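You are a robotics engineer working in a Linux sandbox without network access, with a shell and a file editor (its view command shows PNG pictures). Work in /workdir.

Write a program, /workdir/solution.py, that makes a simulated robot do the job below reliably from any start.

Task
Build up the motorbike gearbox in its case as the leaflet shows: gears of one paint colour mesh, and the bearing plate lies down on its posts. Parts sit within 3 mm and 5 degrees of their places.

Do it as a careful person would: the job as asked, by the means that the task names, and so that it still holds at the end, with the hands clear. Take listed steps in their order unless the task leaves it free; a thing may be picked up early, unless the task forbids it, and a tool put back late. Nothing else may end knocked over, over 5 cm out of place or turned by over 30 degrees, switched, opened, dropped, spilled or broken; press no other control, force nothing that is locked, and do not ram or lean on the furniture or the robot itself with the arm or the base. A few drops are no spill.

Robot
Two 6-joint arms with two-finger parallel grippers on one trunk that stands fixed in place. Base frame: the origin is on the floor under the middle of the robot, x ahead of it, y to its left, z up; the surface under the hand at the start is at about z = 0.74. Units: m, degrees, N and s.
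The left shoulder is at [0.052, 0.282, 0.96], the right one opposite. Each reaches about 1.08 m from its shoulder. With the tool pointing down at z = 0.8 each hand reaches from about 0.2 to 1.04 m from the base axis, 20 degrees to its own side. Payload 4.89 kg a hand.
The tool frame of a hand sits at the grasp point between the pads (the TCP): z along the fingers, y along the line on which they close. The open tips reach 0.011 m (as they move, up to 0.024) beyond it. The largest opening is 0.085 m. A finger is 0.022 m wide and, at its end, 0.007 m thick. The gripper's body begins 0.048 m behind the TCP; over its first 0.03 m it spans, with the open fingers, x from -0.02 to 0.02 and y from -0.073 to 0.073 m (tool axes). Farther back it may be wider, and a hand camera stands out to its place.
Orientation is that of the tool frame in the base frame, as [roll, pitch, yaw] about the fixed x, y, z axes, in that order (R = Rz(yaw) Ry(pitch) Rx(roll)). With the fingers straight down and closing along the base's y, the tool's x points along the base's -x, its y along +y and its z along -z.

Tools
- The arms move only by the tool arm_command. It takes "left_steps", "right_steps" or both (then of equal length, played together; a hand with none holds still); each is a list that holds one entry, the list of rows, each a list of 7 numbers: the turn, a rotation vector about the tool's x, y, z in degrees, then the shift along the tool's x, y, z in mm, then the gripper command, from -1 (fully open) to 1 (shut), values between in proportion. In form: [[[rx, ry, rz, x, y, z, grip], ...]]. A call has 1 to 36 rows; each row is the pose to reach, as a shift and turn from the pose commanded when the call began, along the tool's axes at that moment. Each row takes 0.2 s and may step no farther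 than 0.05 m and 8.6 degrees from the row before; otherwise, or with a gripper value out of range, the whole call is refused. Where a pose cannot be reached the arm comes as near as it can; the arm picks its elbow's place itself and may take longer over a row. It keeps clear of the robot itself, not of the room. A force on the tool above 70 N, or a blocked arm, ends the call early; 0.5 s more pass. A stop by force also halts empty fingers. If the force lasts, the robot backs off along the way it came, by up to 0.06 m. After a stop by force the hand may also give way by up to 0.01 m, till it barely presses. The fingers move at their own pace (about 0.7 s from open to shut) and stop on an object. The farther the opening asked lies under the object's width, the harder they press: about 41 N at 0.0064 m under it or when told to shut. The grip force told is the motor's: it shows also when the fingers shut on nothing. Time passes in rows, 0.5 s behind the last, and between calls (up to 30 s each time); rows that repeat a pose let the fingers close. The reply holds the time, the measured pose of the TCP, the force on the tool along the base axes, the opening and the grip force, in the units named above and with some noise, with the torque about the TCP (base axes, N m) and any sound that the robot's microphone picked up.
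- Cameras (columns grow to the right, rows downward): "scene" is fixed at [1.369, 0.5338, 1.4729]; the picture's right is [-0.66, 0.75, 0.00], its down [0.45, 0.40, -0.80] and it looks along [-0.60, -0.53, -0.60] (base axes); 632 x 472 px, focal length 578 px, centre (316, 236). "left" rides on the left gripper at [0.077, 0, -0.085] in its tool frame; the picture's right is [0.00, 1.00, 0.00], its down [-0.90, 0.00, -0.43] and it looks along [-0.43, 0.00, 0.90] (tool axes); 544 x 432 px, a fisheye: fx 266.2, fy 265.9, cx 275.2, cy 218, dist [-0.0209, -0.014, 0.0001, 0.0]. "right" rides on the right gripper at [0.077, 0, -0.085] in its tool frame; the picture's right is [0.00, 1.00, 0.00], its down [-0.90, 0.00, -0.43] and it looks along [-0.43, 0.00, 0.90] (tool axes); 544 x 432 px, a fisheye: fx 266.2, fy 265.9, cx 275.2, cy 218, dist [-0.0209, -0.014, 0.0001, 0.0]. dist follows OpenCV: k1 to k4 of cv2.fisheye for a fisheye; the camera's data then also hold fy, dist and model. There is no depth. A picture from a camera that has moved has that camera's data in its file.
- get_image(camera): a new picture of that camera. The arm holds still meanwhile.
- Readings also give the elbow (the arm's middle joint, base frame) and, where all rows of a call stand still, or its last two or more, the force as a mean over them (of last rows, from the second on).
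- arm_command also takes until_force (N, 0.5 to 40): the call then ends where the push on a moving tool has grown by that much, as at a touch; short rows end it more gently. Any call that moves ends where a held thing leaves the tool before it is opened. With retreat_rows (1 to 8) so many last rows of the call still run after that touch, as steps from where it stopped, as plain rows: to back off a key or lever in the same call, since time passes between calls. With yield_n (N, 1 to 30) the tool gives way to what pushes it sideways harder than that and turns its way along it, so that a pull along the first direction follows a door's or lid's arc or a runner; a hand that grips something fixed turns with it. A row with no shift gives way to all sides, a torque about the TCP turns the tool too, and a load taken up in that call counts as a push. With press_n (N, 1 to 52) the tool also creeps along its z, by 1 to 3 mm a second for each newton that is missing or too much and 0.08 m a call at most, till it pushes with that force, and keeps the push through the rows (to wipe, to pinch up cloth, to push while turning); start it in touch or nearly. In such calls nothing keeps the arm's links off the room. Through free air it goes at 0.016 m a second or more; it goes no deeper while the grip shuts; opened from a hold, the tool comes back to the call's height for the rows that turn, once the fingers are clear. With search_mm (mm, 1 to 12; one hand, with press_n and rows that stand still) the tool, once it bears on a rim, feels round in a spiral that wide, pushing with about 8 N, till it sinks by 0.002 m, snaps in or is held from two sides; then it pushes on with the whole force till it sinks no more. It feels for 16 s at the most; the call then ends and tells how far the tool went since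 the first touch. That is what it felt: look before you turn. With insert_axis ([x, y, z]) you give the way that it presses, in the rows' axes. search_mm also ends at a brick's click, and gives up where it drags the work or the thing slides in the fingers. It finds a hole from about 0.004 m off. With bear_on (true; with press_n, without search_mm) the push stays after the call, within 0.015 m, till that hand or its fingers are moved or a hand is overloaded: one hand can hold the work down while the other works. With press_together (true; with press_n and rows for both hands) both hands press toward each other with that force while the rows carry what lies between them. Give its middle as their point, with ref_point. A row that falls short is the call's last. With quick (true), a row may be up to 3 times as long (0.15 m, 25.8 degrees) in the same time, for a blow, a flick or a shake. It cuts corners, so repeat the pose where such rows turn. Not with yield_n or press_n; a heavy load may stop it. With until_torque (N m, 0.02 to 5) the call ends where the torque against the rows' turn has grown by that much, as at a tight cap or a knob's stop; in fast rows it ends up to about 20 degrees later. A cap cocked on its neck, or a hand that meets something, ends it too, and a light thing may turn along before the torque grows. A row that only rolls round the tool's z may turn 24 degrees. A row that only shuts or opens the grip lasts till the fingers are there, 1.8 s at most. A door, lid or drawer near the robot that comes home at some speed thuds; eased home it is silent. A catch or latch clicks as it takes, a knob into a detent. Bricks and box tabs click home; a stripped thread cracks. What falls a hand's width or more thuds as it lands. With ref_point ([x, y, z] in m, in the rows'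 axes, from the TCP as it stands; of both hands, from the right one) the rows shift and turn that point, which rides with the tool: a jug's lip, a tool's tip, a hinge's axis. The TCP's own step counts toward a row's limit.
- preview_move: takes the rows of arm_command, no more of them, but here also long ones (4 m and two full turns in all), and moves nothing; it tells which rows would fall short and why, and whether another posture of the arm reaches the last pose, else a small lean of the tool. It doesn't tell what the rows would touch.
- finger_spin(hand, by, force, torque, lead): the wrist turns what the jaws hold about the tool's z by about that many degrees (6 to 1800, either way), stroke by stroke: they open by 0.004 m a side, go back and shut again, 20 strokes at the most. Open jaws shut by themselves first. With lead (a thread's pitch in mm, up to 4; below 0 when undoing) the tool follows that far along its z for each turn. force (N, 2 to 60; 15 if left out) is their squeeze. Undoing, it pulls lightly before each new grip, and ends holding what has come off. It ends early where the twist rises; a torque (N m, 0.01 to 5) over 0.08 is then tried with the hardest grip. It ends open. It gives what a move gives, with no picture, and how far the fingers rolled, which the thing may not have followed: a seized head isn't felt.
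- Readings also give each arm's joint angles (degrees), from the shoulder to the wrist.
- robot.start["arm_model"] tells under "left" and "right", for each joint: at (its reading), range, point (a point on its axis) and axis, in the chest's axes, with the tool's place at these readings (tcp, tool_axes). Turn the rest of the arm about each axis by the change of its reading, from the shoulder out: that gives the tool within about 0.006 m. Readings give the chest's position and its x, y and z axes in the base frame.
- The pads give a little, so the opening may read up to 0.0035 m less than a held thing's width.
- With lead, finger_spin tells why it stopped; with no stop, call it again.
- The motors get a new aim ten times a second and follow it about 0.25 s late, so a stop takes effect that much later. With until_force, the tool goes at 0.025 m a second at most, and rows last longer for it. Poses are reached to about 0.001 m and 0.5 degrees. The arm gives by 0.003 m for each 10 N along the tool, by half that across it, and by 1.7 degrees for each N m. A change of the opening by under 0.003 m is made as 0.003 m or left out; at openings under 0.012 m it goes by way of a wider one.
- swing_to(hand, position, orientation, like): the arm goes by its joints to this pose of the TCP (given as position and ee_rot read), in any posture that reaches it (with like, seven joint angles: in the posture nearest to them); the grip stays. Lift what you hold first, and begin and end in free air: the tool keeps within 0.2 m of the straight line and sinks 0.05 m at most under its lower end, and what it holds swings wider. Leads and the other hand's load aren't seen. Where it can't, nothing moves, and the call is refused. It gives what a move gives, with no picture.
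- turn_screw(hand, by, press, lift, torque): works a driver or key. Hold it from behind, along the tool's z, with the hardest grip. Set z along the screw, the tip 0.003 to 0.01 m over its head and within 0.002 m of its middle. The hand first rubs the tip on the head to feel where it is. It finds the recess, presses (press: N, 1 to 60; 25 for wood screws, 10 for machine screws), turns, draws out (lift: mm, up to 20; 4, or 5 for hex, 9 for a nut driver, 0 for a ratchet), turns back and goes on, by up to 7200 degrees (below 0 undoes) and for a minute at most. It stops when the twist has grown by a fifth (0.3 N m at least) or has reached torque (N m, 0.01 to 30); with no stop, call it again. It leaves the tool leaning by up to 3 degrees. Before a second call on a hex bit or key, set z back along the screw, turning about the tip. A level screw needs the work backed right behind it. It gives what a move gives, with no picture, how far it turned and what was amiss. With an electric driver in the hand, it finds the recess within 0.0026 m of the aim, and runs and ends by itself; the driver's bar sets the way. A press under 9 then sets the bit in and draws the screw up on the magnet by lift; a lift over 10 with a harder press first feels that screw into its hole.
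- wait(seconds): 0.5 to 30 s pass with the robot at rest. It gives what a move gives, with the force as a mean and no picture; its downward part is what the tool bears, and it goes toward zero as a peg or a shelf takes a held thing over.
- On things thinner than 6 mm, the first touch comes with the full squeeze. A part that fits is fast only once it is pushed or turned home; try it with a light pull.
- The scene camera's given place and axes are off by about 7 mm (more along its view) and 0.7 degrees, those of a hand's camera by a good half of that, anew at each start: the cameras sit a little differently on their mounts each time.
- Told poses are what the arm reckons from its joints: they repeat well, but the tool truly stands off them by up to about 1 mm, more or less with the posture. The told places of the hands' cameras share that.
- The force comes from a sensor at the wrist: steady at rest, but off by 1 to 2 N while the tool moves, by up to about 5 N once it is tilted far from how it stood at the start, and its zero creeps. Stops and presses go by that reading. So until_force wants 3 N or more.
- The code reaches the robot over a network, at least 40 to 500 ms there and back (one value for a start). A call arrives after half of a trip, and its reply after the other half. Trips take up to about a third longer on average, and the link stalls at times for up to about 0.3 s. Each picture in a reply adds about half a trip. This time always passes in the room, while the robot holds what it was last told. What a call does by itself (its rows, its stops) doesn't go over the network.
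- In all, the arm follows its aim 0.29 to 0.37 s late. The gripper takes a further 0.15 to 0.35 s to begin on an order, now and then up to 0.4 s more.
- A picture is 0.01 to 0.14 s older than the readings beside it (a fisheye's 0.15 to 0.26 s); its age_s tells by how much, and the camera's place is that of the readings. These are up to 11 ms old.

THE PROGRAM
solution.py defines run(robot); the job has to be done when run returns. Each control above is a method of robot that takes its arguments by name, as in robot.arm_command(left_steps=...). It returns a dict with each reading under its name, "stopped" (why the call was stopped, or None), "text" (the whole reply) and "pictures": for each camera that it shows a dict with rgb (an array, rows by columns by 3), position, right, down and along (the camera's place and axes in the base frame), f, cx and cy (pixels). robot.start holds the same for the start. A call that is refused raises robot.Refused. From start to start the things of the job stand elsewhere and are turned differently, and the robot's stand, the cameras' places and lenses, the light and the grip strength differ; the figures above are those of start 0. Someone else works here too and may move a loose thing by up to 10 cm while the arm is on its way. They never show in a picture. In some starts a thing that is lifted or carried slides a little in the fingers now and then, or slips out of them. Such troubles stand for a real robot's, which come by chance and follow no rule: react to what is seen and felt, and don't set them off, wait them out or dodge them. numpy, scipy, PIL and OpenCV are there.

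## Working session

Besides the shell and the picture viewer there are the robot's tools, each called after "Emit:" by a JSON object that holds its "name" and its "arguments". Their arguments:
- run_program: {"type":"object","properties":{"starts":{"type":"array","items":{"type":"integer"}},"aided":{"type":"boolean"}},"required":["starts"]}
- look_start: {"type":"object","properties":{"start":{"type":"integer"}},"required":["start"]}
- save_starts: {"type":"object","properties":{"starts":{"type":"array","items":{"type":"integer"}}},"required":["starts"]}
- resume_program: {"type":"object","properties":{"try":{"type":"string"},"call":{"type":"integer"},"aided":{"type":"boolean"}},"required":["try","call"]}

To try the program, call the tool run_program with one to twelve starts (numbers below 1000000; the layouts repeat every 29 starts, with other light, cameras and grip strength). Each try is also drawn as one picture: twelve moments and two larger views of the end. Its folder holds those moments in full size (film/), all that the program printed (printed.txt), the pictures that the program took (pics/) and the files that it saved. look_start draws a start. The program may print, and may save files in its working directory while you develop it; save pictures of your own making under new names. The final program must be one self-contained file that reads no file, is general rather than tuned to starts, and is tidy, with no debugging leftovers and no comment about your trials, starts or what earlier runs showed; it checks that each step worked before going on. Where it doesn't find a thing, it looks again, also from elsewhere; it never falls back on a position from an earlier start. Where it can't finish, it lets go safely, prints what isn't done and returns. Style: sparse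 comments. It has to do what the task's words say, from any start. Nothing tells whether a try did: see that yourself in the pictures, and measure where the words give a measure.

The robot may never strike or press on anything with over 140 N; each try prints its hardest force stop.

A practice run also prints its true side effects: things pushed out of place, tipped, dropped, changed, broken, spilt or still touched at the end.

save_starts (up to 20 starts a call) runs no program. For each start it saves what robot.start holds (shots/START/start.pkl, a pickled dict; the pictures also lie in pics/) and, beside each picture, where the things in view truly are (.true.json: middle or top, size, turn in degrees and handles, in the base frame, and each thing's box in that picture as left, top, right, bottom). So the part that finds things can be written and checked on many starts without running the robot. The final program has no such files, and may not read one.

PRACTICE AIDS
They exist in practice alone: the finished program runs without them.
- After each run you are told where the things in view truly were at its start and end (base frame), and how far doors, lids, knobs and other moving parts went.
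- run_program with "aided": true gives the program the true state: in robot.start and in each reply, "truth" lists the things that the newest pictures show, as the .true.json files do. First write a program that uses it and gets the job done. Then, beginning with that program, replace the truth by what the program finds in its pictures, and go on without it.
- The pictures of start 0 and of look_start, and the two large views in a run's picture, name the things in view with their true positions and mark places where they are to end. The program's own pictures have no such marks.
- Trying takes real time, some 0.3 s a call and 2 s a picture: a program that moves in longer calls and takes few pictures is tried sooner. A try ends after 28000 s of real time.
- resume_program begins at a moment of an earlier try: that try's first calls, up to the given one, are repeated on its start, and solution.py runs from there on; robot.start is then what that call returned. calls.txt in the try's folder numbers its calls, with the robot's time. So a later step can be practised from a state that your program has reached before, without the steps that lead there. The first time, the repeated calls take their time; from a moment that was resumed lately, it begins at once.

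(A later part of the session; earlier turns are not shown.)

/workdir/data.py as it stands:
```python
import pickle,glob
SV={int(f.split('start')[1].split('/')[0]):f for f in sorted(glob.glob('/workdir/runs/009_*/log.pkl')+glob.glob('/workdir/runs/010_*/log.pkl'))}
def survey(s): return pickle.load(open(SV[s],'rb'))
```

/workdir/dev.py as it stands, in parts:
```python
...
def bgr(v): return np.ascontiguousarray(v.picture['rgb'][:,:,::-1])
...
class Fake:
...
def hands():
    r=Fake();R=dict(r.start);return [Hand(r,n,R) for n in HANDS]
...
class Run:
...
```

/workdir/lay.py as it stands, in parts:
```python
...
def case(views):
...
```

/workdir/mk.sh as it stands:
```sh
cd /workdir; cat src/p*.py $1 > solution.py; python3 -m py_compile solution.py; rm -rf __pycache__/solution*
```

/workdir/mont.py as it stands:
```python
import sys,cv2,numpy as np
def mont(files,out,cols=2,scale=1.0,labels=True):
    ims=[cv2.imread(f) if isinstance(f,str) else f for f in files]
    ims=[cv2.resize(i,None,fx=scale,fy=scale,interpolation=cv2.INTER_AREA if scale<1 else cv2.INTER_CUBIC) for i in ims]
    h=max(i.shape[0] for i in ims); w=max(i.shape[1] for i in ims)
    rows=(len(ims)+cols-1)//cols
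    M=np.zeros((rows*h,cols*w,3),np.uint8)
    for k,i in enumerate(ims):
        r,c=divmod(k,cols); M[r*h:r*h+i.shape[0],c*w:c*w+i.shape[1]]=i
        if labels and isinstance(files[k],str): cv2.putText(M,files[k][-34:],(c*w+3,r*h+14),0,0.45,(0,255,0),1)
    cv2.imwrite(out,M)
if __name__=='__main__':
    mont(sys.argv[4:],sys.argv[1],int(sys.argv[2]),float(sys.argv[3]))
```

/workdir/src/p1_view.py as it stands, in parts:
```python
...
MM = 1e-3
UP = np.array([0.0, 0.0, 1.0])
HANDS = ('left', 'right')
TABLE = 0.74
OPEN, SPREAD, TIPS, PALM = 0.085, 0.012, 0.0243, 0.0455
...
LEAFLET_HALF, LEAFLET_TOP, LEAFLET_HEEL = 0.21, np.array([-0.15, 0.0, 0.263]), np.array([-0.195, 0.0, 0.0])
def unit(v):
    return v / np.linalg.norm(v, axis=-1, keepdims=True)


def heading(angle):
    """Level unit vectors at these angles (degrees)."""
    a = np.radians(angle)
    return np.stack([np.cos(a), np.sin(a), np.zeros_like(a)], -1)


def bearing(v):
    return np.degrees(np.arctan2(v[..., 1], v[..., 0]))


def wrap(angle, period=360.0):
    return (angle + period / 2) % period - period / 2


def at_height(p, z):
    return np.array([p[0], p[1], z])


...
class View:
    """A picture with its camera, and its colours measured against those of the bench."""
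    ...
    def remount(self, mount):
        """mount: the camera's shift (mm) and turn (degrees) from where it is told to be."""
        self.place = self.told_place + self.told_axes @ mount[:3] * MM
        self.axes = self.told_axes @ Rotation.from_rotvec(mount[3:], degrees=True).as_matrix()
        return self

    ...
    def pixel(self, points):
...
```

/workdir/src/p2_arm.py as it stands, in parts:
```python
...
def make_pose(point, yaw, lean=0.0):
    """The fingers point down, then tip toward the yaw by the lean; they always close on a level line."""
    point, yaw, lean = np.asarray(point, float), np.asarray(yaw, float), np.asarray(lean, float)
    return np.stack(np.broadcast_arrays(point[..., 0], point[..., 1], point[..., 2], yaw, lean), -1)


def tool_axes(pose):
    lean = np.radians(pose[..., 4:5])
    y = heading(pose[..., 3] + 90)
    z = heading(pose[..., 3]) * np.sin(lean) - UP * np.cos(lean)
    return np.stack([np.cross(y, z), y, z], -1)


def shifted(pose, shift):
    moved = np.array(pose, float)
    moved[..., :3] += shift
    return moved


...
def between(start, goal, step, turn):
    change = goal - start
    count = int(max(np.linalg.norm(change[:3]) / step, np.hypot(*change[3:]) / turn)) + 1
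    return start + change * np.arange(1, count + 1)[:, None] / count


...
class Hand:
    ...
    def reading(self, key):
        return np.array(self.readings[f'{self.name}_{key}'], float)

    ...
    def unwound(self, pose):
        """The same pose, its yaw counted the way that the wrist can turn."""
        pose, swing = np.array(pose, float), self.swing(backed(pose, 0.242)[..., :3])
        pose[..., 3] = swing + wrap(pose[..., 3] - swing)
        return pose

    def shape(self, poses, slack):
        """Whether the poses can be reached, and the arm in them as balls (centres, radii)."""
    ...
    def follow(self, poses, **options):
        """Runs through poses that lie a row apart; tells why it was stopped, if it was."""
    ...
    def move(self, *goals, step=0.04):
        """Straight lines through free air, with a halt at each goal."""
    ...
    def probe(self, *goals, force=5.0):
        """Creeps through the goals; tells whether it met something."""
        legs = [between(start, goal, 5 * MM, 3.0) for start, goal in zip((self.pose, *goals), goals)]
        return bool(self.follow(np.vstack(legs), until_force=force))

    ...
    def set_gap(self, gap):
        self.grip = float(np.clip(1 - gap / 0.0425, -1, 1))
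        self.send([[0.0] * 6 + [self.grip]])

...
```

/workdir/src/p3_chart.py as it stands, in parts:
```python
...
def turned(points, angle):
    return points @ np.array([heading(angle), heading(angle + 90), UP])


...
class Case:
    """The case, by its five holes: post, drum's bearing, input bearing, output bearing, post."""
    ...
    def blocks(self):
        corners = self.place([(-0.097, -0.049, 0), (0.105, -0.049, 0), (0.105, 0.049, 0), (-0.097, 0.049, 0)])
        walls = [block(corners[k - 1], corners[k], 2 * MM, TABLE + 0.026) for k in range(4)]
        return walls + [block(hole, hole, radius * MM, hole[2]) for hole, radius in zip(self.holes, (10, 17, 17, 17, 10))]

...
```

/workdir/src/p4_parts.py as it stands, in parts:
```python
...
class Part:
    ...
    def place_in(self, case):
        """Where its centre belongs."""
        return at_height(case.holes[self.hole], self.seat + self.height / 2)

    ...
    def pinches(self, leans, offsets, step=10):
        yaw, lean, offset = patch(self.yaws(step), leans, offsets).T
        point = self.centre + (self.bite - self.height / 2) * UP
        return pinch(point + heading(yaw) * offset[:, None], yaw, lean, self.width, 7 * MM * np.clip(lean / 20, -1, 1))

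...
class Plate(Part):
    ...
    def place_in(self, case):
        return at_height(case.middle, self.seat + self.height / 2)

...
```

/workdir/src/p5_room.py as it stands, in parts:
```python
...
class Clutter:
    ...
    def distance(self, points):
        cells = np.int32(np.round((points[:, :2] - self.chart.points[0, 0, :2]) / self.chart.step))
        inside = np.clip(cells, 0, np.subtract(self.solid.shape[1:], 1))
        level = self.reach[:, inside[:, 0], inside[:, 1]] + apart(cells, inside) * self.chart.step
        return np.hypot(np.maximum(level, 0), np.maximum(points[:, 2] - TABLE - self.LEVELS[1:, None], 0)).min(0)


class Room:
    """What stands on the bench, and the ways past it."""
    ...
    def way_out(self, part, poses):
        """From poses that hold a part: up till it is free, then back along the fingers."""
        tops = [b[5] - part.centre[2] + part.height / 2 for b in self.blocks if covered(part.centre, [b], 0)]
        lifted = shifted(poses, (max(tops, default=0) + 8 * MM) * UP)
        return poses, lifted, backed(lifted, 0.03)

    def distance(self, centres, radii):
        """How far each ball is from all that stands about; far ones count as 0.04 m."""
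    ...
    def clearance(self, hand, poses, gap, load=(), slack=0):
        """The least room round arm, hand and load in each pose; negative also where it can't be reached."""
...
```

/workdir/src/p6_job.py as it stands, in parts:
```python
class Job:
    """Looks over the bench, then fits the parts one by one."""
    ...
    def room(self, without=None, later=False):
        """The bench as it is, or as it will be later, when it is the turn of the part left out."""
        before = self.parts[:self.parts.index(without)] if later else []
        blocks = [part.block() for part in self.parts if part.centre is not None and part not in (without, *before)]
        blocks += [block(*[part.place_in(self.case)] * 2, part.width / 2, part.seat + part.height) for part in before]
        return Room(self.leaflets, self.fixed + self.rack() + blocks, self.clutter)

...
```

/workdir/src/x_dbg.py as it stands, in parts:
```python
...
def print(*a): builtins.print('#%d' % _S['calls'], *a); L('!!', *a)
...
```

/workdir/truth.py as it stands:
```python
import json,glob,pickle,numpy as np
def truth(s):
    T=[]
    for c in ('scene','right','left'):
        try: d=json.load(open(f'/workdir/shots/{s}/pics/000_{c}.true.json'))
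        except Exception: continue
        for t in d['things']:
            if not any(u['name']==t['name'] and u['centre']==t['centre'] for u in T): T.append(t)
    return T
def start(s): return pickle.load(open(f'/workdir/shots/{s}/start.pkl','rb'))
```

```bash
cd /workdir && cat runs/018_start1/dbg.txt | cut -c1-260 | sed 's/\[0.0, 0.0, 1.0\]//' | head -n -20
```

```text
48 98s stock; missing: [] [742.4 -17.3 740. ] 275.7
54 133s inspect selector drum 0.13 [1193.5 -173.2  789. ]  true[-443.5 -154.8   -0. ] tilt 0 yaw 114.0
71 164s inspect selector drum 0.29 [517.4 -72.7 754.8] [0.47, 0.88, 0.0] true[ 232.6 -255.3   34.2] tilt 0 yaw 114.0
75 171s inspect selector drum 0.21 [ 760.9 -139.2  789. ]  true[ -10.9 -188.8   -0. ] tilt 0 yaw 114.0
79 178s inspect selector drum 0.04 [ 767.6 -165.8  789. ]  true[ -17.6 -162.2   -0. ] tilt 0 yaw 114.0
92 211s inspect selector drum 0.06 [862.2 -56.1 789. ]  true[-112.2 -271.9   -0. ] tilt 0 yaw 114.0
96 219s inspect selector drum 0.00 [ 841.9 -111.5  789. ]  true[ -91.9 -216.5   -0. ] tilt 0 yaw 114.0
100 226s inspect selector drum 0.00 [841.8 -86.7 789. ]  true[ -91.8 -241.3   -0. ] tilt 0 yaw 114.0
116 272s inspect selector drum 0.00 [916.9 163.9 789. ]  true[-166.9 -491.9   -0. ] tilt 0 yaw 114.0
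121 285s inspect selector drum 0.00 [908.3 -49.7 789. ]  true[-158.3 -278.3   -0. ] tilt 0 yaw 114.0
134 316s inspect selector drum 0.00 [ 911.6 -272.4  789. ]  true[-161.6  -55.6   -0. ] tilt 0 yaw 114.0
138 323s inspect selector drum 0.06 [ 867.5 -279.3  789. ]  true[-117.5  -48.7   -0. ] tilt 0 yaw 114.0
142 331s inspect selector drum 0.22 [ 837.8 -283.8  789. ]  true[-87.8 -44.2  -0. ] tilt 0 yaw 114.0
153 358s inspect selector drum 0.65 [ 750.1 -328.1  789. ]  true[-0.1  0.1 -0. ] tilt 0 yaw 114.0
157 365s inspect output shaft 0.69 [ 729.7 -192.3  795. ]  true[-0.7  0.3 -0. ] tilt 0 yaw -79.0
161 373s inspect input shaft 0.53 [ 783.8 -181.8  795. ]  true[-0.8 -0.2 -0. ] tilt 0 yaw -79.0
165 380s inspect input shaft 0.53 [ 783.1 -182.   795. ]  true[-0.1  0.  -0. ] tilt 0 yaw -79.0
170 391s   took right [ 783.1 -182.   822.2  140.     0. ] gap 13.9 hold [ 0.7 -0.  27.3]
173 400s   slide [0. 0. 0.] true[ 0.1 -0.8 -0.1] tilt 0 yaw 56.0
175 407s   lowered [-0.1  0.3  0.3 -0.1  0.2]
185 421s   felt -0.1
190 430s inspect output shaft 0.67 [ 729.1 -192.8  795. ]  true[-0.1  0.8 -0. ] tilt 0 yaw -79.0
195 440s   took right [ 729.1 -192.8  822.2  -80.     0. ] gap 13.9 hold [ 0.5 -0.  26.9]
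197 443s   slide [0. 0. 0.] true[-0.1  0.5  0.5] tilt 0 yaw -83.0
202 454s   lowered [ 0.  -0.3 -0.1  0.1  0. ]
208 463s   felt 0.0
211 468s inspect white output gear 0.98 [563.5 152.2 746. ]  true[-0.5 -0.2 -0. ] tilt 0 yaw 174.0
217 480s !! Trying again: the fingers did not close on the white output gear.
222 489s inspect white output gear 0.00 [559.  150.7 746. ]  true[33.  81.3 -0. ] tilt 0 yaw 176.0
231 511s inspect white output gear 1.00 [592.  232.4 746. ]  true[-0.  -0.4 -0. ] tilt 0 yaw 176.0
236 521s   took left [592.  232.4 762.6 110.    0. ] gap 59.2 hold [-0.4 -0.  16.7]
239 529s   slide [-0.  -0.5  0. ] true[ 0.2  0.4 -0.2] tilt 0 yaw -18.0
245 540s   lowered [-0.3  0.6 -1.1 -0.2 -0. ]
254 556s   felt -0.5
257 562s inspect white input gear 0.98 [ 501.1 -102.3  746. ]  true[-0.1  0.3 -0. ] tilt 0 yaw 35.0
262 571s   took left [ 501.1 -102.3  767.1  -80.     0. ] gap 28.4 hold [-0.8 -0.  21.3]
264 574s   slide [0. 0. 0.] true[-0.4  0.8  0.2] tilt 0 yaw 31.0
270 585s   lowered [-0.1 -0.4 -0.3 -0.1 -0.1]
280 602s   felt -0.6
283 607s inspect yellow output gear 0.93 [878.8  21.5 746. ]  true[ 0.2  0.5 -0. ] tilt 0 yaw 42.0
288 617s   took left [878.8  21.5 763.7 -80.    0. ] gap 54.1 hold [-0.1 -0.  17.8]
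290 620s   slide [ 0.6 -0.4  0. ] true[0.5 0.5 0.4] tilt 0 yaw 38.0
296 630s   lowered [ 0.1  0.1 -0.1  0.1 -0.1]
306 648s   felt -0.6
309 657s inspect yellow input gear 0.50 [ 862.1 -177.9  746. ]  true[-326.1  138.9   -0. ] tilt 0 yaw -58.0
315 668s !! Trying again: the fingers did not close on the yellow input gear.
320 676s inspect yellow input gear 0.53 [ 862.4 -178.2  746. ]  true[-326.4  139.2   -0. ] tilt 0 yaw -58.0
326 687s !! Trying again: the fingers did not close on the yellow input gear.
335 706s inspect yellow input gear 0.98 [872.1 -51.7 746. ]  true[-336.1   12.7   -0. ] tilt 0 yaw -58.0
341 718s !! Trying again: the fingers did not close on the yellow input gear.
346 727s inspect yellow input gear 0.84 [872.1 -51.7 746. ]  true[-336.1   12.7   -0. ] tilt 0 yaw -58.0
352 737s !! Trying again: the fingers did not close on the yellow input gear.
394 848s inspect yellow input gear 1.00 [536.2 -38.8 746. ]  true[-0.2 -0.2 -0. ] tilt 0 yaw -58.0
399 857s   took right [536.2 -38.8 766.6 180.    0. ] gap 33.2 hold [-0.2 -0.  21.2]
402 867s   slide [0. 0. 0.] true[-0.3  0.2 -0.3] tilt 0 yaw 37.0
408 878s   lowered [-0.2 -0.2 -0.6 -0.4 -0. ]
414 889s   felt -0.8
417 895s inspect red output gear 0.84 [613.9 -56.6 746. ]  true[ 0.1 -0.4 -0. ] tilt 0 yaw -164.0
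422 905s   took right [613.9 -56.6 764.6 -80.    0. ] gap 48.8 hold [-0.2 -0.  18.3]
424 908s   slide [0. 0. 0.] true[0.4 0.2 0.3] tilt 1 yaw -168.0
430 917s   lowered [ 0.4  0.  -0.3  0.2 -0.2]
438 931s   felt -0.7
442 941s inspect red input gear 0.97 [868.7 275.8 746. ]  true[-0.7  0.2 -0. ] tilt 0 yaw 128.0
447 951s   took left [868.7 275.8 766.1   0.    0. ] gap 38.8 hold [ 0.6  0.  20. ]
448 954s     {} [776.1  65.  896.3] [0.9, -0.8, 0.0] 0.0 stopped in row 10 (left hand): the held thing left the tool; the commanded pose is now the measured one heard: thud
448 954s !! Trying again: the red input gear slipped out of the fingers.
457 971s inspect red input gear 0.97 [807.3 131.1 746. ]  true[-0.3 -0.1 -0. ] tilt 0 yaw 91.0
462 982s   took left [807.3 131.1 766.1 100.    0. ] gap 38.8 hold [-0.5 -0.  20.6]
465 989s   slide [-0.  0.  0.] true[-0.4  0.4  0.5] tilt 0 yaw -93.0
471 999s   lowered [-0.3 -0.5 -0.8  0.1 -0.1]
478 1011s   felt -0.8
481 1016s inspect blue input gear 0.97 [739.7 249.4 746. ]  true[ 0.3  0.6 -0. ] tilt 0 yaw -44.0
486 1026s   took left [739.7 249.4 765.2 -80.    0. ] gap 45.6 hold [-0.  -0.  19.3]
488 1030s   slide [0.4 0.5 0. ] true[ 0.5  0.5 -0.4] tilt 1 yaw -48.0
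492 1036s   lowered [ 0.2 -0.1 -0.7  0.2 -0.2]
498 1047s   felt -1.5
501 1052s inspect blue output gear 1.00 [526.5 261.8 746. ]  true[ 0.5  0.2 -0. ] tilt 0 yaw 34.0
506 1062s   took left [526.5 261.8 765.7 -80.    0. ] gap 42.0 hold [-0.2 -0.  19.8]
508 1066s   slide [0. 0. 0.] true[ 0.4  0.5 -0.9] tilt 0 yaw 30.0
514 1076s   lowered [-0.2 -0.5 -0.3  0.2 -0. ]
523 1090s   felt -1.2
533 1113s inspect thrust collar 0.93 [ 863.2 -178.4  745. ]  true[-0.2  0.4 -0. ] tilt 0 yaw -72.0
538 1122s   took right [ 863.2 -178.4  767.4  130.     0. ] gap 24.0 hold [ 0.1  0.  22.7]
541 1131s   slide [0. 0. 0.] true[ 0.  -0.  -0.3] tilt 1 yaw 73.0
547 1140s   lowered [ 0.1 -0.6 -0.8  0.  -0.1]
555 1152s   felt -1.1
564 1168s inspect thrust collar 0.93 [872.8 -51.1 745. ]  true[ 0.2  0.1 -0. ] tilt 0 yaw 142.0
569 1178s   took right [872.8 -51.1 767.4 140.    0. ] gap 22.8 hold [ 0.1 -0.  22.1]
570 1181s     {} [825.9 -51.7 852.1] [-0.3, 1.0, -0.6] 0.0 stopped in row 13 (right hand): the held thing left the tool; the commanded pose is now the measured one
570 1181s !! Trying again: the thrust collar slipped out of the fingers.
580 1201s inspect thrust collar 0.84 [835.  -50.5 745. ]  true[-1.  -0.5 -0. ] tilt 0 yaw 72.0
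585 1211s   took right [835.  -50.5 767.4 150.    0. ] gap 22.8 hold [-0.8  0.  24.2]
588 1220s   slide [0. 0. 0.] true[-0.3 -0.7  0.5] tilt 0 yaw -156.0
594 1229s   lowered [ 0.3  0.2 -0.9  0.  -0.2]
601 1240s   felt -1.1
606 1249s inspect case dowel 0.84 [619.5  44.1 753. ]  true[-0.5 -0.1 -0. ] tilt 0 yaw -25.0
611 1259s   took right [619.5  44.1 780.2 -80.    0. ] gap 10.0 hold [-0.3  0.  27.1]
613 1261s   slide [0. 0. 0.] true[ 1.  -0.   0.2] tilt 1 yaw -30.0
620 1280s     {'press_n': 40, 'search_mm': 4} [733.8  66.  860.7] [-3.5, 0.1, 4.7] 0.0095 stopped in row 10 (right hand): it sank and bears again, or is held from two sides; the commanded pose is now the measured one
621 1281s   lowered [-0.2 -0.5 -3.1  0.2 -0.1]
623 1285s !! Trying again: the right arm fell short of its aim (out of reach).
643 1333s inspect case dowel 0.02 [ 800.3 -113.3  759. ]  true[-66.3 179.3  83. ] tilt 1 yaw -29.0
648 1345s inspect case dowel 0.27 [789.7 -40.5 751. ] [-0.1, 1.0, 0.0] true[-55.7 106.5  91. ] tilt 1 yaw -29.0
660 1375s inspect case dowel 0.13 [796.1 315.7 745. ] [-0.97, 0.24, 0.0] true[ -62.1 -249.7   97. ] tilt 1 yaw -29.0
665 1384s inspect case dowel 0.07 [726.1 303.7 753. ]  true[   7.9 -237.7   89. ] tilt 1 yaw -29.0
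669 1390s inspect case dowel 0.49 [785.3 365.3 753. ]  true[ -51.3 -299.3   89. ] tilt 1 yaw -29.0
669 1390s !! Trying again: the case dowel could not be taken where it was.
673 1394s inspect case dowel 0.44 [784.2 364.3 753. ]  true[ -50.2 -298.3   89. ] tilt 1 yaw -29.0
673 1394s !! Trying again: the case dowel could not be taken where it was.
677 1399s inspect case dowel 0.48 [784.  363.2 753. ]  true[ -50.  -297.2   89. ] tilt 1 yaw -29.0
```

```bash
cd /workdir && cat >> dev.py <<'E'
    def job(s):
        j=Job(Fake());d=s.d;j.case=s.case;j.leaflets=d['leaf'];j.fixed=j.case.blocks();V=[]
        for h in j.hands:
            h.case=Case(*d['cases'][h.name]);h.mount=d['mount'][h.name];h.tint=d['tint'][h.name]
            P=[d['start']['pictures'][h.name]]+[dict(p[2],rgb=cv2.imdecode(p[2]['rgb'],1)) for p in d['pics'][:20] if p[1]==h.name]
            V+=[View(p,None if k<6 else h.tint).remount(h.mount) for k,p in enumerate(P)]
        return j,V
E
cat > q.py <<'E'
from dev import *
r=Run('018_start0');j,V=r.job();print(j.leaflets);h=j.hands[0]
for yaw in (0,-30,-60): 
  for lean in (0,5): print(yaw,lean,j.room().clearance(h,make_pose([[.8835,.0197,.797],[.879,.022,.765]],yaw,lean),.057))
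I=[]
for v in (V[0],V[1],V[2],V[12]):
    A=bgr(v).copy()
    for stand in j.leaflets:
        ends = LEAFLET_HALF * heading([90, 90, -90, -90, 90])
        for depth in (LEAFLET_TOP, LEAFLET_HEEL):
            corners = turned(ends + np.outer([0, 1, 1, 0, 0], depth), stand[2]) + at_height(stand, TABLE)
            cv2.polylines(A,[np.int32(v.pixel(np.linspace(corners[:-1], corners[1:], 30, axis=1).reshape(-1, 3)))],True,(0,255,0))
    I.append(A)
cv2.imwrite('v/a.png',np.vstack([np.hstack(I[:2]),np.hstack(I[2:])]))
E
rm -f v/a.png; python3 q.py; sed -n '270,285p' runs/018_start0/calls.txt | cut -c1-220; sed -n '618,625p' runs/018_start1/calls.txt | cut -c1-220
```

```text
[array([ 0.522, -0.   , -5.231]), array([ 0.458, -0.639, -3.667]), array([  0.761,   0.662, 176.059])]
0 0 [-0.009 -0.003]
0 5 [0.033 0.03 ]
-30 0 [-0.009 -0.003]
-30 5 [0.036 0.032]
-60 0 [-0.009 -0.003]
-60 5 [0.03  0.027]
270 644.4 s get_image
271 646.6 s arm_command
272 648.4 s arm_command
273 651.1 s arm_command
274 653.9 s arm_command
275 656.8 s arm_command
276 659.0 s arm_command
277 663.5 s arm_command
278 665.4 s arm_command
279 665.9 s get_image
280 669.9 s arm_command
281 670.4 s get_image
282 672.8 s arm_command
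283 674.5 s arm_command
284 678.1 s arm_command
285 679.7 s arm_command
618 1268.3 s arm_command
619 1270.0 s arm_command
620 1280.1 s arm_command
621 1281.3 s arm_command
622 1283.4 s arm_command
623 1284.8 s arm_command
624 1286.5 s arm_command
625 1288.3 s arm_command
```

View /workdir/v/a.png

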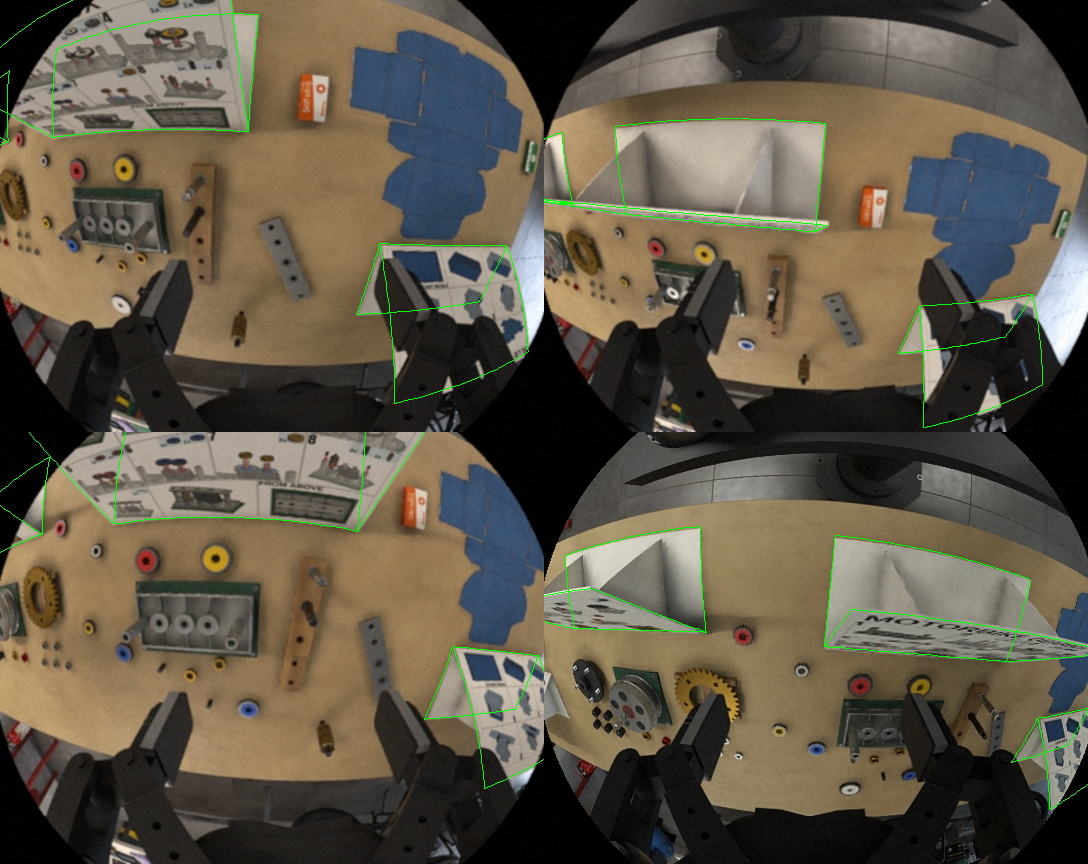

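```bash
cd /workdir && cat > q.py <<'E'
from dev import *
r=Run('018_start0');j,V=r.job();h=j.hands[0]
p=j.parts[8]
for q in j.parts[:8]: q.centre=q.place_in(j.case)
for n,c in ((270,(878.9,21.9)),(281,(881.7,18.1)),(291,(881.4,18.2)),(316,(886.2,14.9))):
    P=r.pics[n][2];y=np.array(P['right']);yaw=bearing(y)-90;z=.9*np.array(P['along'])-.43*np.array(P['down']);print(n,'look yaw',round(yaw),'lean',round(np.degrees(np.arctan2(z@heading(yaw),-z[2]))))
    p.centre=np.array([*c,746])*MM
    for lean in (0,5,-5):
        G=p.pinches(lean,0);G=h.unwound(G[abs(wrap(G[:,3]-yaw))<6]);print('  ',G[0],[(j.room(p).clearance(h,S,.057)*1e3).round(1) for S in j.room(p).way_out(p,G)])
print(r.d['start']['arm_model']['left'])
E
python3 q.py; ls /workdir /workdir/runs/018_start0; python3 -c "import mujoco" 
```

```text
270 look yaw 90 lean -10
   [ 0.879  0.022  0.765 90.     0.   ] [array([-3.2]), array([-0.6]), array([7.2])]
   [ 0.879  0.022  0.765 90.     5.   ] [array([-31.]), array([-1000.]), array([-1000.])]
   [ 0.879  0.022  0.765 90.    -5.   ] [array([14.4]), array([17.4]), array([28.5])]
281 look yaw -270 lean -10
   [ 0.882  0.018  0.765 90.     0.   ] [array([-14.2]), array([-11.8]), array([-5.4])]
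   [ 0.882  0.018  0.765 90.     5.   ] [array([-1000.]), array([-1000.]), array([-1000.])]
   [ 0.882  0.018  0.765 90.    -5.   ] [array([6.3]), array([9.1]), array([20.5])]
291 look yaw -260 lean -10
   [  0.881   0.018   0.765 100.      0.   ] [array([-13.3]), array([-10.9]), array([-4.4])]
   [  0.881   0.018   0.765 100.      5.   ] [array([-1000.]), array([-1000.]), array([-1000.])]
   [  0.881   0.018   0.765 100.     -5.   ] [array([12.7]), array([15.7]), array([28.2])]
316 look yaw -230 lean -10
   [  0.886   0.015   0.765 130.      0.   ] [array([-32.5]), array([-1000.]), array([-1000.])]
   [  0.886   0.015   0.765 130.      5.   ] [array([-1000.]), array([-1000.]), array([-1000.])]
   [  0.886   0.015   0.765 130.     -5.   ] [array([13.7]), array([16.8]), array([31.5])]
{'at': [3.52, 3.54, 0.0, 96.53, 100.04, 90.0, 3.55], 'range': [[-170.0, 170.0], [-95.0, 112.0], [0.0, 0.0], [2.0, 164.0], [-66.0, 273.0], [-170.0, 170.0], [-175.0, 175.0]], 'point': [[0.06, 0.42, 0.0], [0.0515, 0.2823, 0.0], [0.0515, 0.2823, 0.0], [0.0858, 0.4114, 0.4242], [0.471, 0.3877, 0.3556], [0.4632, 0.261, 0.3556], [0.563, 0.2548, 0.2555]], 'axis': [[0.0, 0.0, -1.0], [0.0613, 0.9981, 0.0], [0.0, 0.0, 0.0], [0.0613, 0.9981, 0.0], [-0.0613, -0.9981, 0.0], [0.9981, -0.0613, -0.0007], [0.0007, -0.0001, 1.0]], 'slides': [False, False, False, False, False, False, False], 'tcp': [0.5629, 0.2548, 0.1135], 'tool_axes': [[-1.0, -0.0005, 0.0007], [-0.0005, 1.0, 0.0001], [-0.0007, 0.0001, -1.0]]}
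/workdir:
__pycache__
ba1.py
cam.py
col.py
data.py
dev.py
ed.py
exp_base.py
far.py
far2.py
far3.py
feas.py
hand.py
kin.py
lay.pkl
lay.py
m0.pkl
mk.sh
mont.py
pics
q.py
runs
shots
side.py
solution.py
src
start0
sv.pkl
t1.py
t10.py
t2.py
t3.py
t4.py
t5.py
t6.py
t7.py
t8.py
t9.py
truth.py
v

/workdir/runs/018_start0:
calls.txt
dbg.txt
film
film.png
log.pkl
pics
printed.txt
solution.py
```

```bash
cd /workdir && cat > fk.py <<'E'
from dev import *
def fk(m,q,chest):
    P=np.array(m['point']+[m['tcp']],float);A=np.array(m['axis'],float);T=np.array(m['tool_axes'],float)
    for k in range(7):
        if not A[k].any(): continue
        R=Rotation.from_rotvec(unit(A[k])*(q[k]-m['at'][k]),degrees=True);P[k+1:]=P[k]+R.apply(P[k+1:]-P[k]);A[k+1:]=R.apply(A[k+1:]) if k<6 else A[k+1:];T=R.apply(T)
    return P+chest,T
def ik(m,pose,chest):
    def f(q):
        P,T=fk(m,q,chest);return np.r_[(P[-1]-pose[:3])*5,(T-tool_axes(pose).T).ravel(),q[2]*.01]
    q0=np.array(m['at']);q0[6]+=0
    best=min((least_squares(f,q0+[0,30,0,-40,0,0,d]) for d in (-90,0,90)),key=lambda s:s.cost+(s.x[3]<0));return best.x
if __name__=='__main__':
  r=Run('018_start0');j,V=r.job();h=j.hands[0];m=r.d['start']['arm_model']['left'];ch=r.d['start']['chest position']
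  for pose in ([.886,.0165,.773,130,-5],[.882,.02,.773,90,-5],[.882,.02,.773,0,0]):
    pose=np.array(pose);q=ik(m,pose,ch);P,_=fk(m,q,ch);_,B,R=h.shape(pose[None],0);print(q.round(1),P[3],B[0,8]-.02*unit(B[0,9]-B[0,8]),P[4],P[5],P[6])
    d=j.room().distance(B[0],R);print((d*1e3).round())
  s=j.leaflets[0];print(turned(LEAFLET_TOP+(0,.21,0),s[2])+at_height(s,TABLE))
E
python3 fk.py
```

```text
[  16.9   72.9   -0.    28.7  105.7   87.3 -213. ] [0.447 0.295 1.085] [0.449 0.302 1.085] [0.814 0.183 1.007] [0.777 0.062 1.007] [0.878 0.026 0.914]
[40. 40. 40. 40. 35. 20. 18. 30. 40. 31. 24. 21. 40. 40. 40. 40. 40. 40. 40. 40. 40. 40. 40. 40. 40. 40. 40. 40. 40. 40. 40. 40. 40.]
[  16.2   74.     0.    25.6  101.    85.2 -253.7] [0.45  0.299 1.077] [0.452 0.306 1.077] [0.821 0.191 1.012] [0.786 0.069 1.012] [0.882 0.032 0.914]
[40. 40. 40. 40. 27. 12. 10. 24. 40. 27. 18. 15. 40. 40. 40. 40. 40. 40. 40. 40. 40. 40. 40. 40. 40. 40. 40. 40. 40. 40. 40. 40. 40.]
[17.5 77.1  0.  18.8 95.9 90.  17.5] [0.453 0.289 1.055] [0.455 0.295 1.055] [0.825 0.171 1.015] [0.787 0.05  1.015] [0.882 0.02  0.915]
[ 40.  40.  40.  40.  19.  -3. -10.   4.  31.   8.  -0.  -6.  40.  40.  40.  40.  40.  40.  40.  40.  40.  40.  40.  40.  40.  40.  40.  40.  40.  40.  40.  40.  40.]
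[0.392 0.223 1.003]
```

View /workdir/runs/018_start0/film.png

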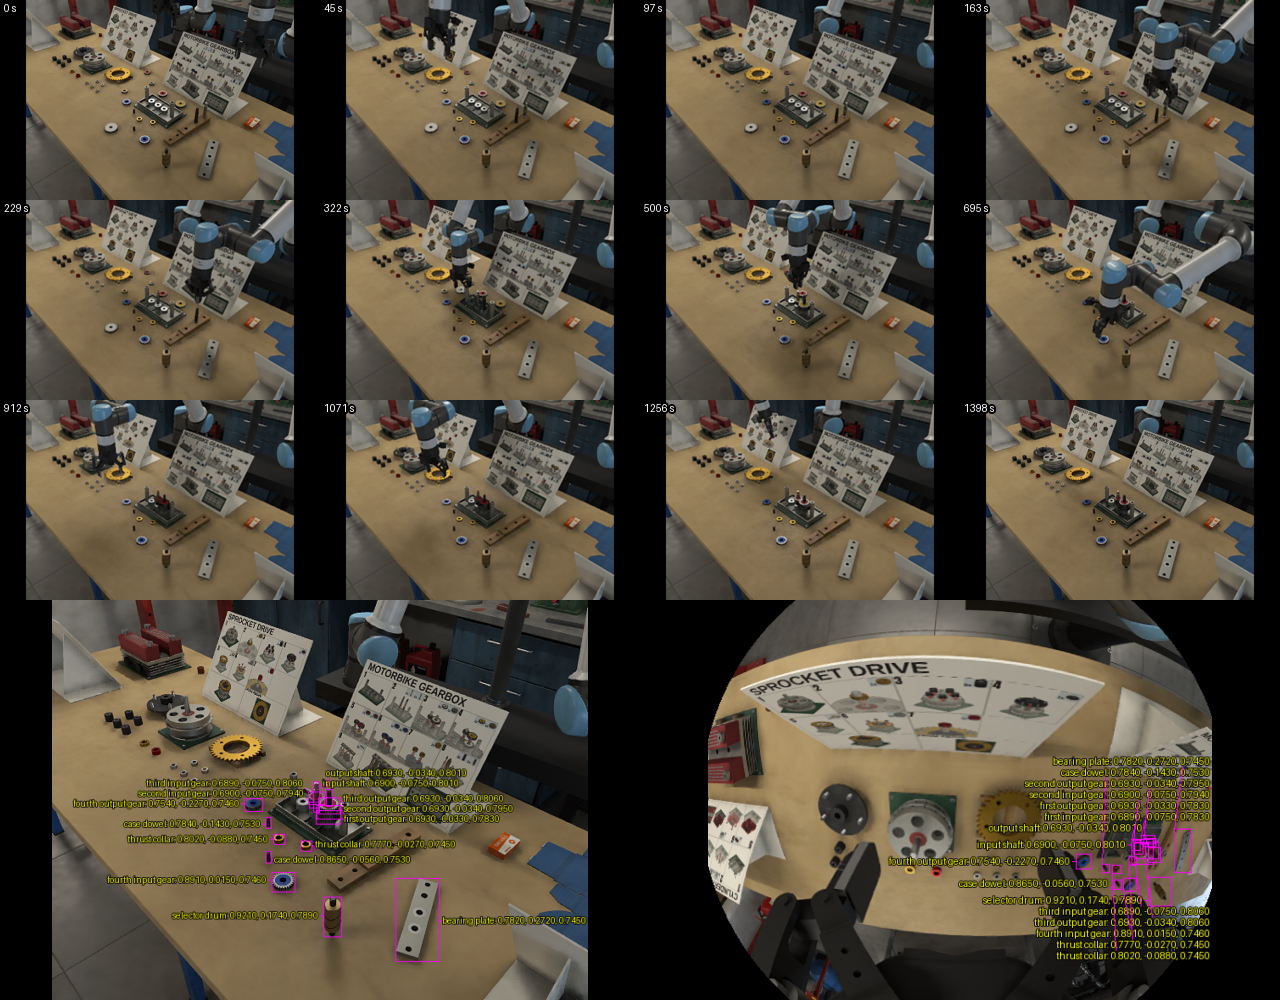

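```bash
cd /workdir && cat > src/x_arm.py <<'E'

def run(robot):
    j=Job(robot);out=[]
    for h,pans in zip(j.hands,((0,4,8,12,17,24,32),(4,8,14,22,30))):
        h.move(shifted(h.pose,.06*UP))
        for pan in pans:
            d=heading(-h.side*(pan+8.5));top=make_pose(at_height(h.base+d*.95,.99),bearing(d),20)
            try:
                h.move(top)
                goal=shifted(top,d*.045-.14*UP)
                s=h.follow(between(h.pose,goal,.007,7))
                print(h.name,pan,h.reading('joint angles').tolist(),h.reading('elbow').tolist(),(s or '')[:90])
                h.move(top)
            except Trouble as e: print(e)
        h.move(shifted(h.pose,.1*UP-d*.2));h.move(h.rest)
E
sh mk.sh src/x_arm.py
```

```text
(no output)
```

Emit:
{"name": "run_program", "arguments": {"starts": [0], "aided": true}}

```text
start 0: the program ran to its end; ended at 137 s after 42 calls; force stops 0; side effects: gearbox leaflet is still touched; picture: runs/019_start0/film.png
truly, at the start (base frame, m): input shaft middle [0.61, 0.133, 0.795], turned 82.0 degrees; output shaft middle [0.664, 0.125, 0.795], turned 82.0 degrees; selector drum middle [0.921, 0.174, 0.789], turned -124.0 degrees; first input gear middle [0.545, -0.251, 0.746], turned -178.0 degrees; first output gear middle [0.925, -0.139, 0.746], turned 167.0 degrees; second input gear middle [0.697, -0.306, 0.746], turned 141.0 degrees; second output gear middle [0.588, -0.018, 0.746], turned -135.0 degrees; third input gear middle [0.476, -0.354, 0.746], turned -78.0 degrees; third output gear middle [0.58, -0.141, 0.746], turned 57.0 degrees; fourth input gear middle [0.879, 0.021, 0.746], turned 153.0 degrees; fourth output gear middle [0.754, -0.227, 0.746], turned 151.0 degrees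; thrust collar middle [0.777, -0.027, 0.745], turned -24.0 degrees; case dowel middle [0.865, -0.056, 0.753], turned 180.0 degrees; thrust collar middle [0.802, -0.088, 0.745], turned -178.0 degrees; case dowel middle [0.784, -0.143, 0.753], turned -119.0 degrees; bearing plate middle [0.782, 0.272, 0.745], turned 20.0 degrees
truly, at the end (base frame, m): input shaft middle [0.61, 0.133, 0.795], turned 82.0 degrees; output shaft middle [0.664, 0.125, 0.795], turned 82.0 degrees; selector drum middle [0.921, 0.174, 0.789], turned -124.0 degrees; first input gear middle [0.545, -0.251, 0.746], turned -178.0 degrees; first output gear middle [0.925, -0.139, 0.746], turned 167.0 degrees; second input gear middle [0.697, -0.306, 0.746], turned 141.0 degrees; second output gear middle [0.588, -0.018, 0.746], turned -135.0 degrees; third input gear middle [0.476, -0.354, 0.746], turned -78.0 degrees; third output gear middle [0.58, -0.141, 0.746], turned 57.0 degrees; fourth input gear middle [0.879, 0.021, 0.746], turned 153.0 degrees; fourth output gear middle [0.754, -0.227, 0.746], turned 151.0 degrees; thrust collar middle [0.777, -0.027, 0.745], turned -24.0 degrees; case dowel middle [0.865, -0.056, 0.753], turned 180.0 degrees; thrust collar middle [0.802, -0.088, 0.745], turned -178.0 degrees; case dowel middle [0.784, -0.143, 0.753], turned -119.0 degrees; bearing plate middle [0.782, 0.272, 0.745], turned 20.0 degrees
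left 0 [0.1, 78.0, 0.0, 12.3, 110.7, 87.1, -7.9] [0.4761, 0.412, 1.0489] 
left 4 [3.8, 76.4, 0.0, 13.5, 109.7, 86.7, -7.9] [0.4722, 0.3851, 1.06] stopped in row 22 (left hand): the arm was blocked; the commanded pose is now the measured
left 8 [8.1, 77.5, 0.0, 13.8, 111.3, 87.0, -7.9] [0.47, 0.355, 1.052] 
left 12 [12.0, 78.4, 0.0, 11.6, 109.6, 87.2, -8.1] [0.4661, 0.3259, 1.0449] 
left 17 [17.1, 78.5, 0.0, 11.5, 109.8, 87.1, -8.1] [0.4559, 0.2909, 1.045] 
left 24 [24.1, 78.1, 0.0, 12.4, 110.5, 87.1, -8.1] [0.437, 0.2438, 1.047] 
left 32 [32.0, 77.8, 0.0, 13.2, 110.8, 86.8, -8.1] [0.409, 0.194, 1.0501] 
right 4 [4.1, 78.1, 0.0, 12.3, 110.4, 87.3, -7.9] [0.4741, -0.3841, 1.0469] 
right 8 [8.0, 77.2, 0.0, 14.6, 111.9, 87.2, -8.1] [0.4691, -0.355, 1.0541] 
right 14 [14.0, 78.6, 0.0, 11.5, 109.9, 86.9, -7.9] [0.4621, -0.3121, 1.0441] 
right 22 [22.0, 77.6, 0.0, 13.5, 111.0, 87.0, -7.9] [0.4421, -0.2581, 1.0508] 
right 30 [30.0, 78.1, 0.0, 12.4, 110.2, 87.0, -7.9] [0.4171, -0.206, 1.048]
```

```bash
cd /workdir && ls runs/019_start0/film; python3 - <<'E'
import cv2,glob,numpy as np
F=sorted(glob.glob('runs/019_start0/film/*'))
I=[cv2.imread(f) for f in F];I=[i for i in I if i.shape[1]==632]
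cv2.imwrite('v/a.png',np.vstack([np.hstack([I[k][:280,280:] for k in r]) for r in ((0,3,4),(5,9,len(I)-1))]))
E
```

```text
00_0s.png
01_11s.png
02_21s.png
03_39s.png
04_49s.png
05_68s.png
06_78s.png
07_89s.png
08_98s.png
09_118s.png
10_128s.png
11_137s.pngTraceback (most recent call last):
  File "<stdin>", line 4, in <module>
IndexError: list index out of range
```

View /workdir/v/a.png

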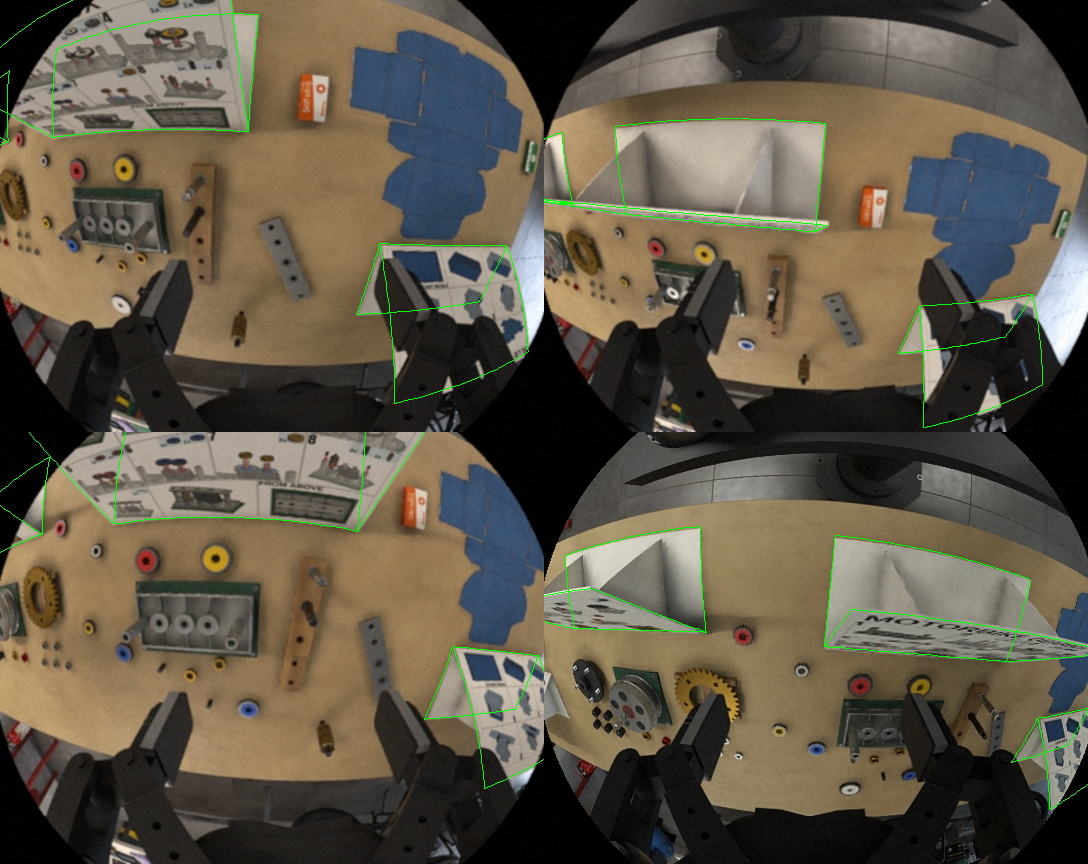

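```bash
cd /workdir && rm v/a.png; python3 - <<'E'
import cv2,glob,numpy as np
F=sorted(glob.glob('runs/019_start0/film/*'))
I=[cv2.resize(cv2.imread(f),(632,472)) for f in F]
cv2.imwrite('v/a.png',np.vstack([np.hstack([I[k][:280,280:] for k in r]) for r in ((0,3,4),(5,9,11))]))
E
```

```text
(no output)
```

View /workdir/v/a.png

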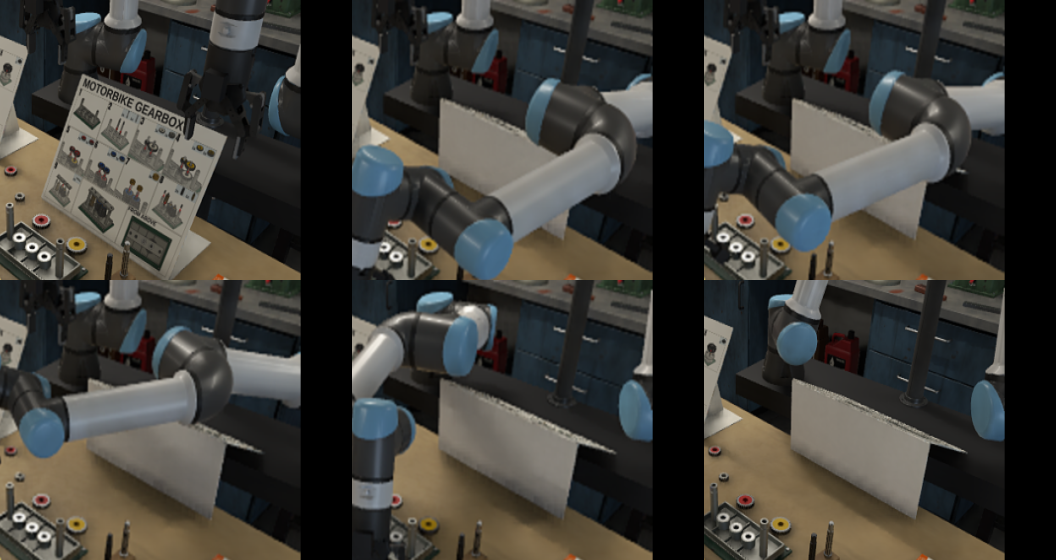

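```bash
cd /workdir
cat > src/x_arm.py <<'E'

def run(robot):
    j=Job(robot);np.set_printoptions(precision=1,suppress=True);h=j.hands[0]
    j.hands[1].move(shifted(j.hands[1].pose,.06*UP),j.hands[1].rest)
    h.move(shifted(h.pose,.06*UP));h.set_gap(0)
    for y in (.21,):
        top=make_pose((.389,y,1.07),0);h.move(top);h.probe(shifted(top,-.05*UP),force=3);print('ridge',(h.position-TIPS*UP)*1e3);h.move(shifted(top,.05*UP))
    for pan,far in ((17,.914),(24,.914),(10,.914),(4,.914),(17,.89)):
        d=heading(-h.side*(pan+8.5));top=make_pose(at_height(h.base+d*(far+.03),.95),bearing(d),10)
        h.move(top);h.move(shifted(top,-.07*UP));o=[]
        for k in range(16):
            g=shifted(top,-(.07+min(k*.008,.08))*UP+d*max(0,k-10)*.002)
            s=h.follow([g,g]);e=(h.position-g[:3])*1e3;o.append('%.0f:%.1f'%(h.reading('elbow')[2]*1e3,e[2]))
            if s or e[2]>2.5: break
        print(pan,h.reading('joint angles').tolist()[:4],h.reading('elbow').tolist(),*o[-6:],(s or '')[20:90])
        h.move(top);robot.get_image(camera='scene')
E
sh mk.sh src/x_arm.py
```

```text
(no output)
```

Emit:
{"name": "run_program", "arguments": {"starts": [0], "aided": true}}

```text
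start 0: the program crashed; ended at 21 s after 7 calls; force stops 0; side effects: gearbox leaflet is still touched; picture: runs/020_start0/film.png
truly, at the start (base frame, m): input shaft middle [0.61, 0.133, 0.795], turned 82.0 degrees; output shaft middle [0.664, 0.125, 0.795], turned 82.0 degrees; selector drum middle [0.921, 0.174, 0.789], turned -124.0 degrees; first input gear middle [0.545, -0.251, 0.746], turned -178.0 degrees; first output gear middle [0.925, -0.139, 0.746], turned 167.0 degrees; second input gear middle [0.697, -0.306, 0.746], turned 141.0 degrees; second output gear middle [0.588, -0.018, 0.746], turned -135.0 degrees; third input gear middle [0.476, -0.354, 0.746], turned -78.0 degrees; third output gear middle [0.58, -0.141, 0.746], turned 57.0 degrees; fourth input gear middle [0.879, 0.021, 0.746], turned 153.0 degrees; fourth output gear middle [0.754, -0.227, 0.746], turned 151.0 degrees; thrust collar middle [0.777, -0.027, 0.745], turned -24.0 degrees; case dowel middle [0.865, -0.056, 0.753], turned 180.0 degrees; thrust collar middle [0.802, -0.088, 0.745], turned -178.0 degrees; case dowel middle [0.784, -0.143, 0.753], turned -119.0 degrees; bearing plate middle [0.782, 0.272, 0.745], turned 20.0 degrees
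truly, at the end (base frame, m): input shaft middle [0.61, 0.133, 0.795], turned 82.0 degrees; output shaft middle [0.664, 0.125, 0.795], turned 82.0 degrees; selector drum middle [0.921, 0.174, 0.789], turned -124.0 degrees; first input gear middle [0.545, -0.251, 0.746], turned -178.0 degrees; first output gear middle [0.925, -0.139, 0.746], turned 167.0 degrees; second input gear middle [0.697, -0.306, 0.746], turned 141.0 degrees; second output gear middle [0.588, -0.018, 0.746], turned -135.0 degrees; third input gear middle [0.476, -0.354, 0.746], turned -78.0 degrees; third output gear middle [0.58, -0.141, 0.746], turned 57.0 degrees; fourth input gear middle [0.879, 0.021, 0.746], turned 153.0 degrees; fourth output gear middle [0.754, -0.227, 0.746], turned 151.0 degrees; thrust collar middle [0.777, -0.027, 0.745], turned -24.0 degrees; case dowel middle [0.865, -0.056, 0.753], turned 180.0 degrees; thrust collar middle [0.802, -0.088, 0.745], turned -178.0 degrees; case dowel middle [0.784, -0.143, 0.753], turned -119.0 degrees; bearing plate middle [0.782, 0.272, 0.745], turned 20.0 degrees
ridge [ 388.8  210.  1004.5]
Traceback (most recent call last):
  File "solution.py", line 1456, in run
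    h.move(top);h.move(shifted(top,-.07*UP));o=[]
    ~~~~~~^^^^^
  File "solution.py", line 362, in move
    raise Trouble(f'the {self.name} arm fell short of its aim ({stopped or "out of reach"})')
<run_path>.Trouble: the left arm fell short of its aim (stopped in row 16 (left hand): the arm was blocked (upper arm on something outside); the commanded pose is now the measured one)
```

```bash
cd /workdir && cat > src/x_arm.py <<'E'

def run(robot):
    j=Job(robot);np.set_printoptions(precision=1,suppress=True);h=j.hands[0]
    j.hands[1].move(shifted(j.hands[1].pose,.06*UP),j.hands[1].rest)
    h.move(shifted(h.pose,.06*UP));R=Room([np.array([.522,0,-5.23])],[],None)
    for pan in (17,26,10,4):
        d=heading(-h.side*(pan+8.5));top=make_pose(at_height(h.base+d*.94,.95),bearing(d),30)
        h.move(top);h.move(shifted(top,-.07*UP+d*.04));o=[]
        for k in range(30):
            g=shifted(top,-.07*UP+d*(.06+k*.002))
            s=h.follow([g,g]);e=(h.position-g[:3])*1e3;_,B,r=h.shape(h.pose[None],1);o.append('%.0f:%.1f/%.0f'%(h.reading('elbow')[2]*1e3,e[2],R.distance(B[0],r).min()*1e3))
            if s or e[2]>2.5: break
        print(pan,h.reading('joint angles').tolist()[:4],h.reading('elbow').tolist(),*o[-8:],(s or '')[20:90])
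        h.move(top);robot.get_image(camera='scene')
E
sh mk.sh src/x_arm.py
```

```text
(no output)
```

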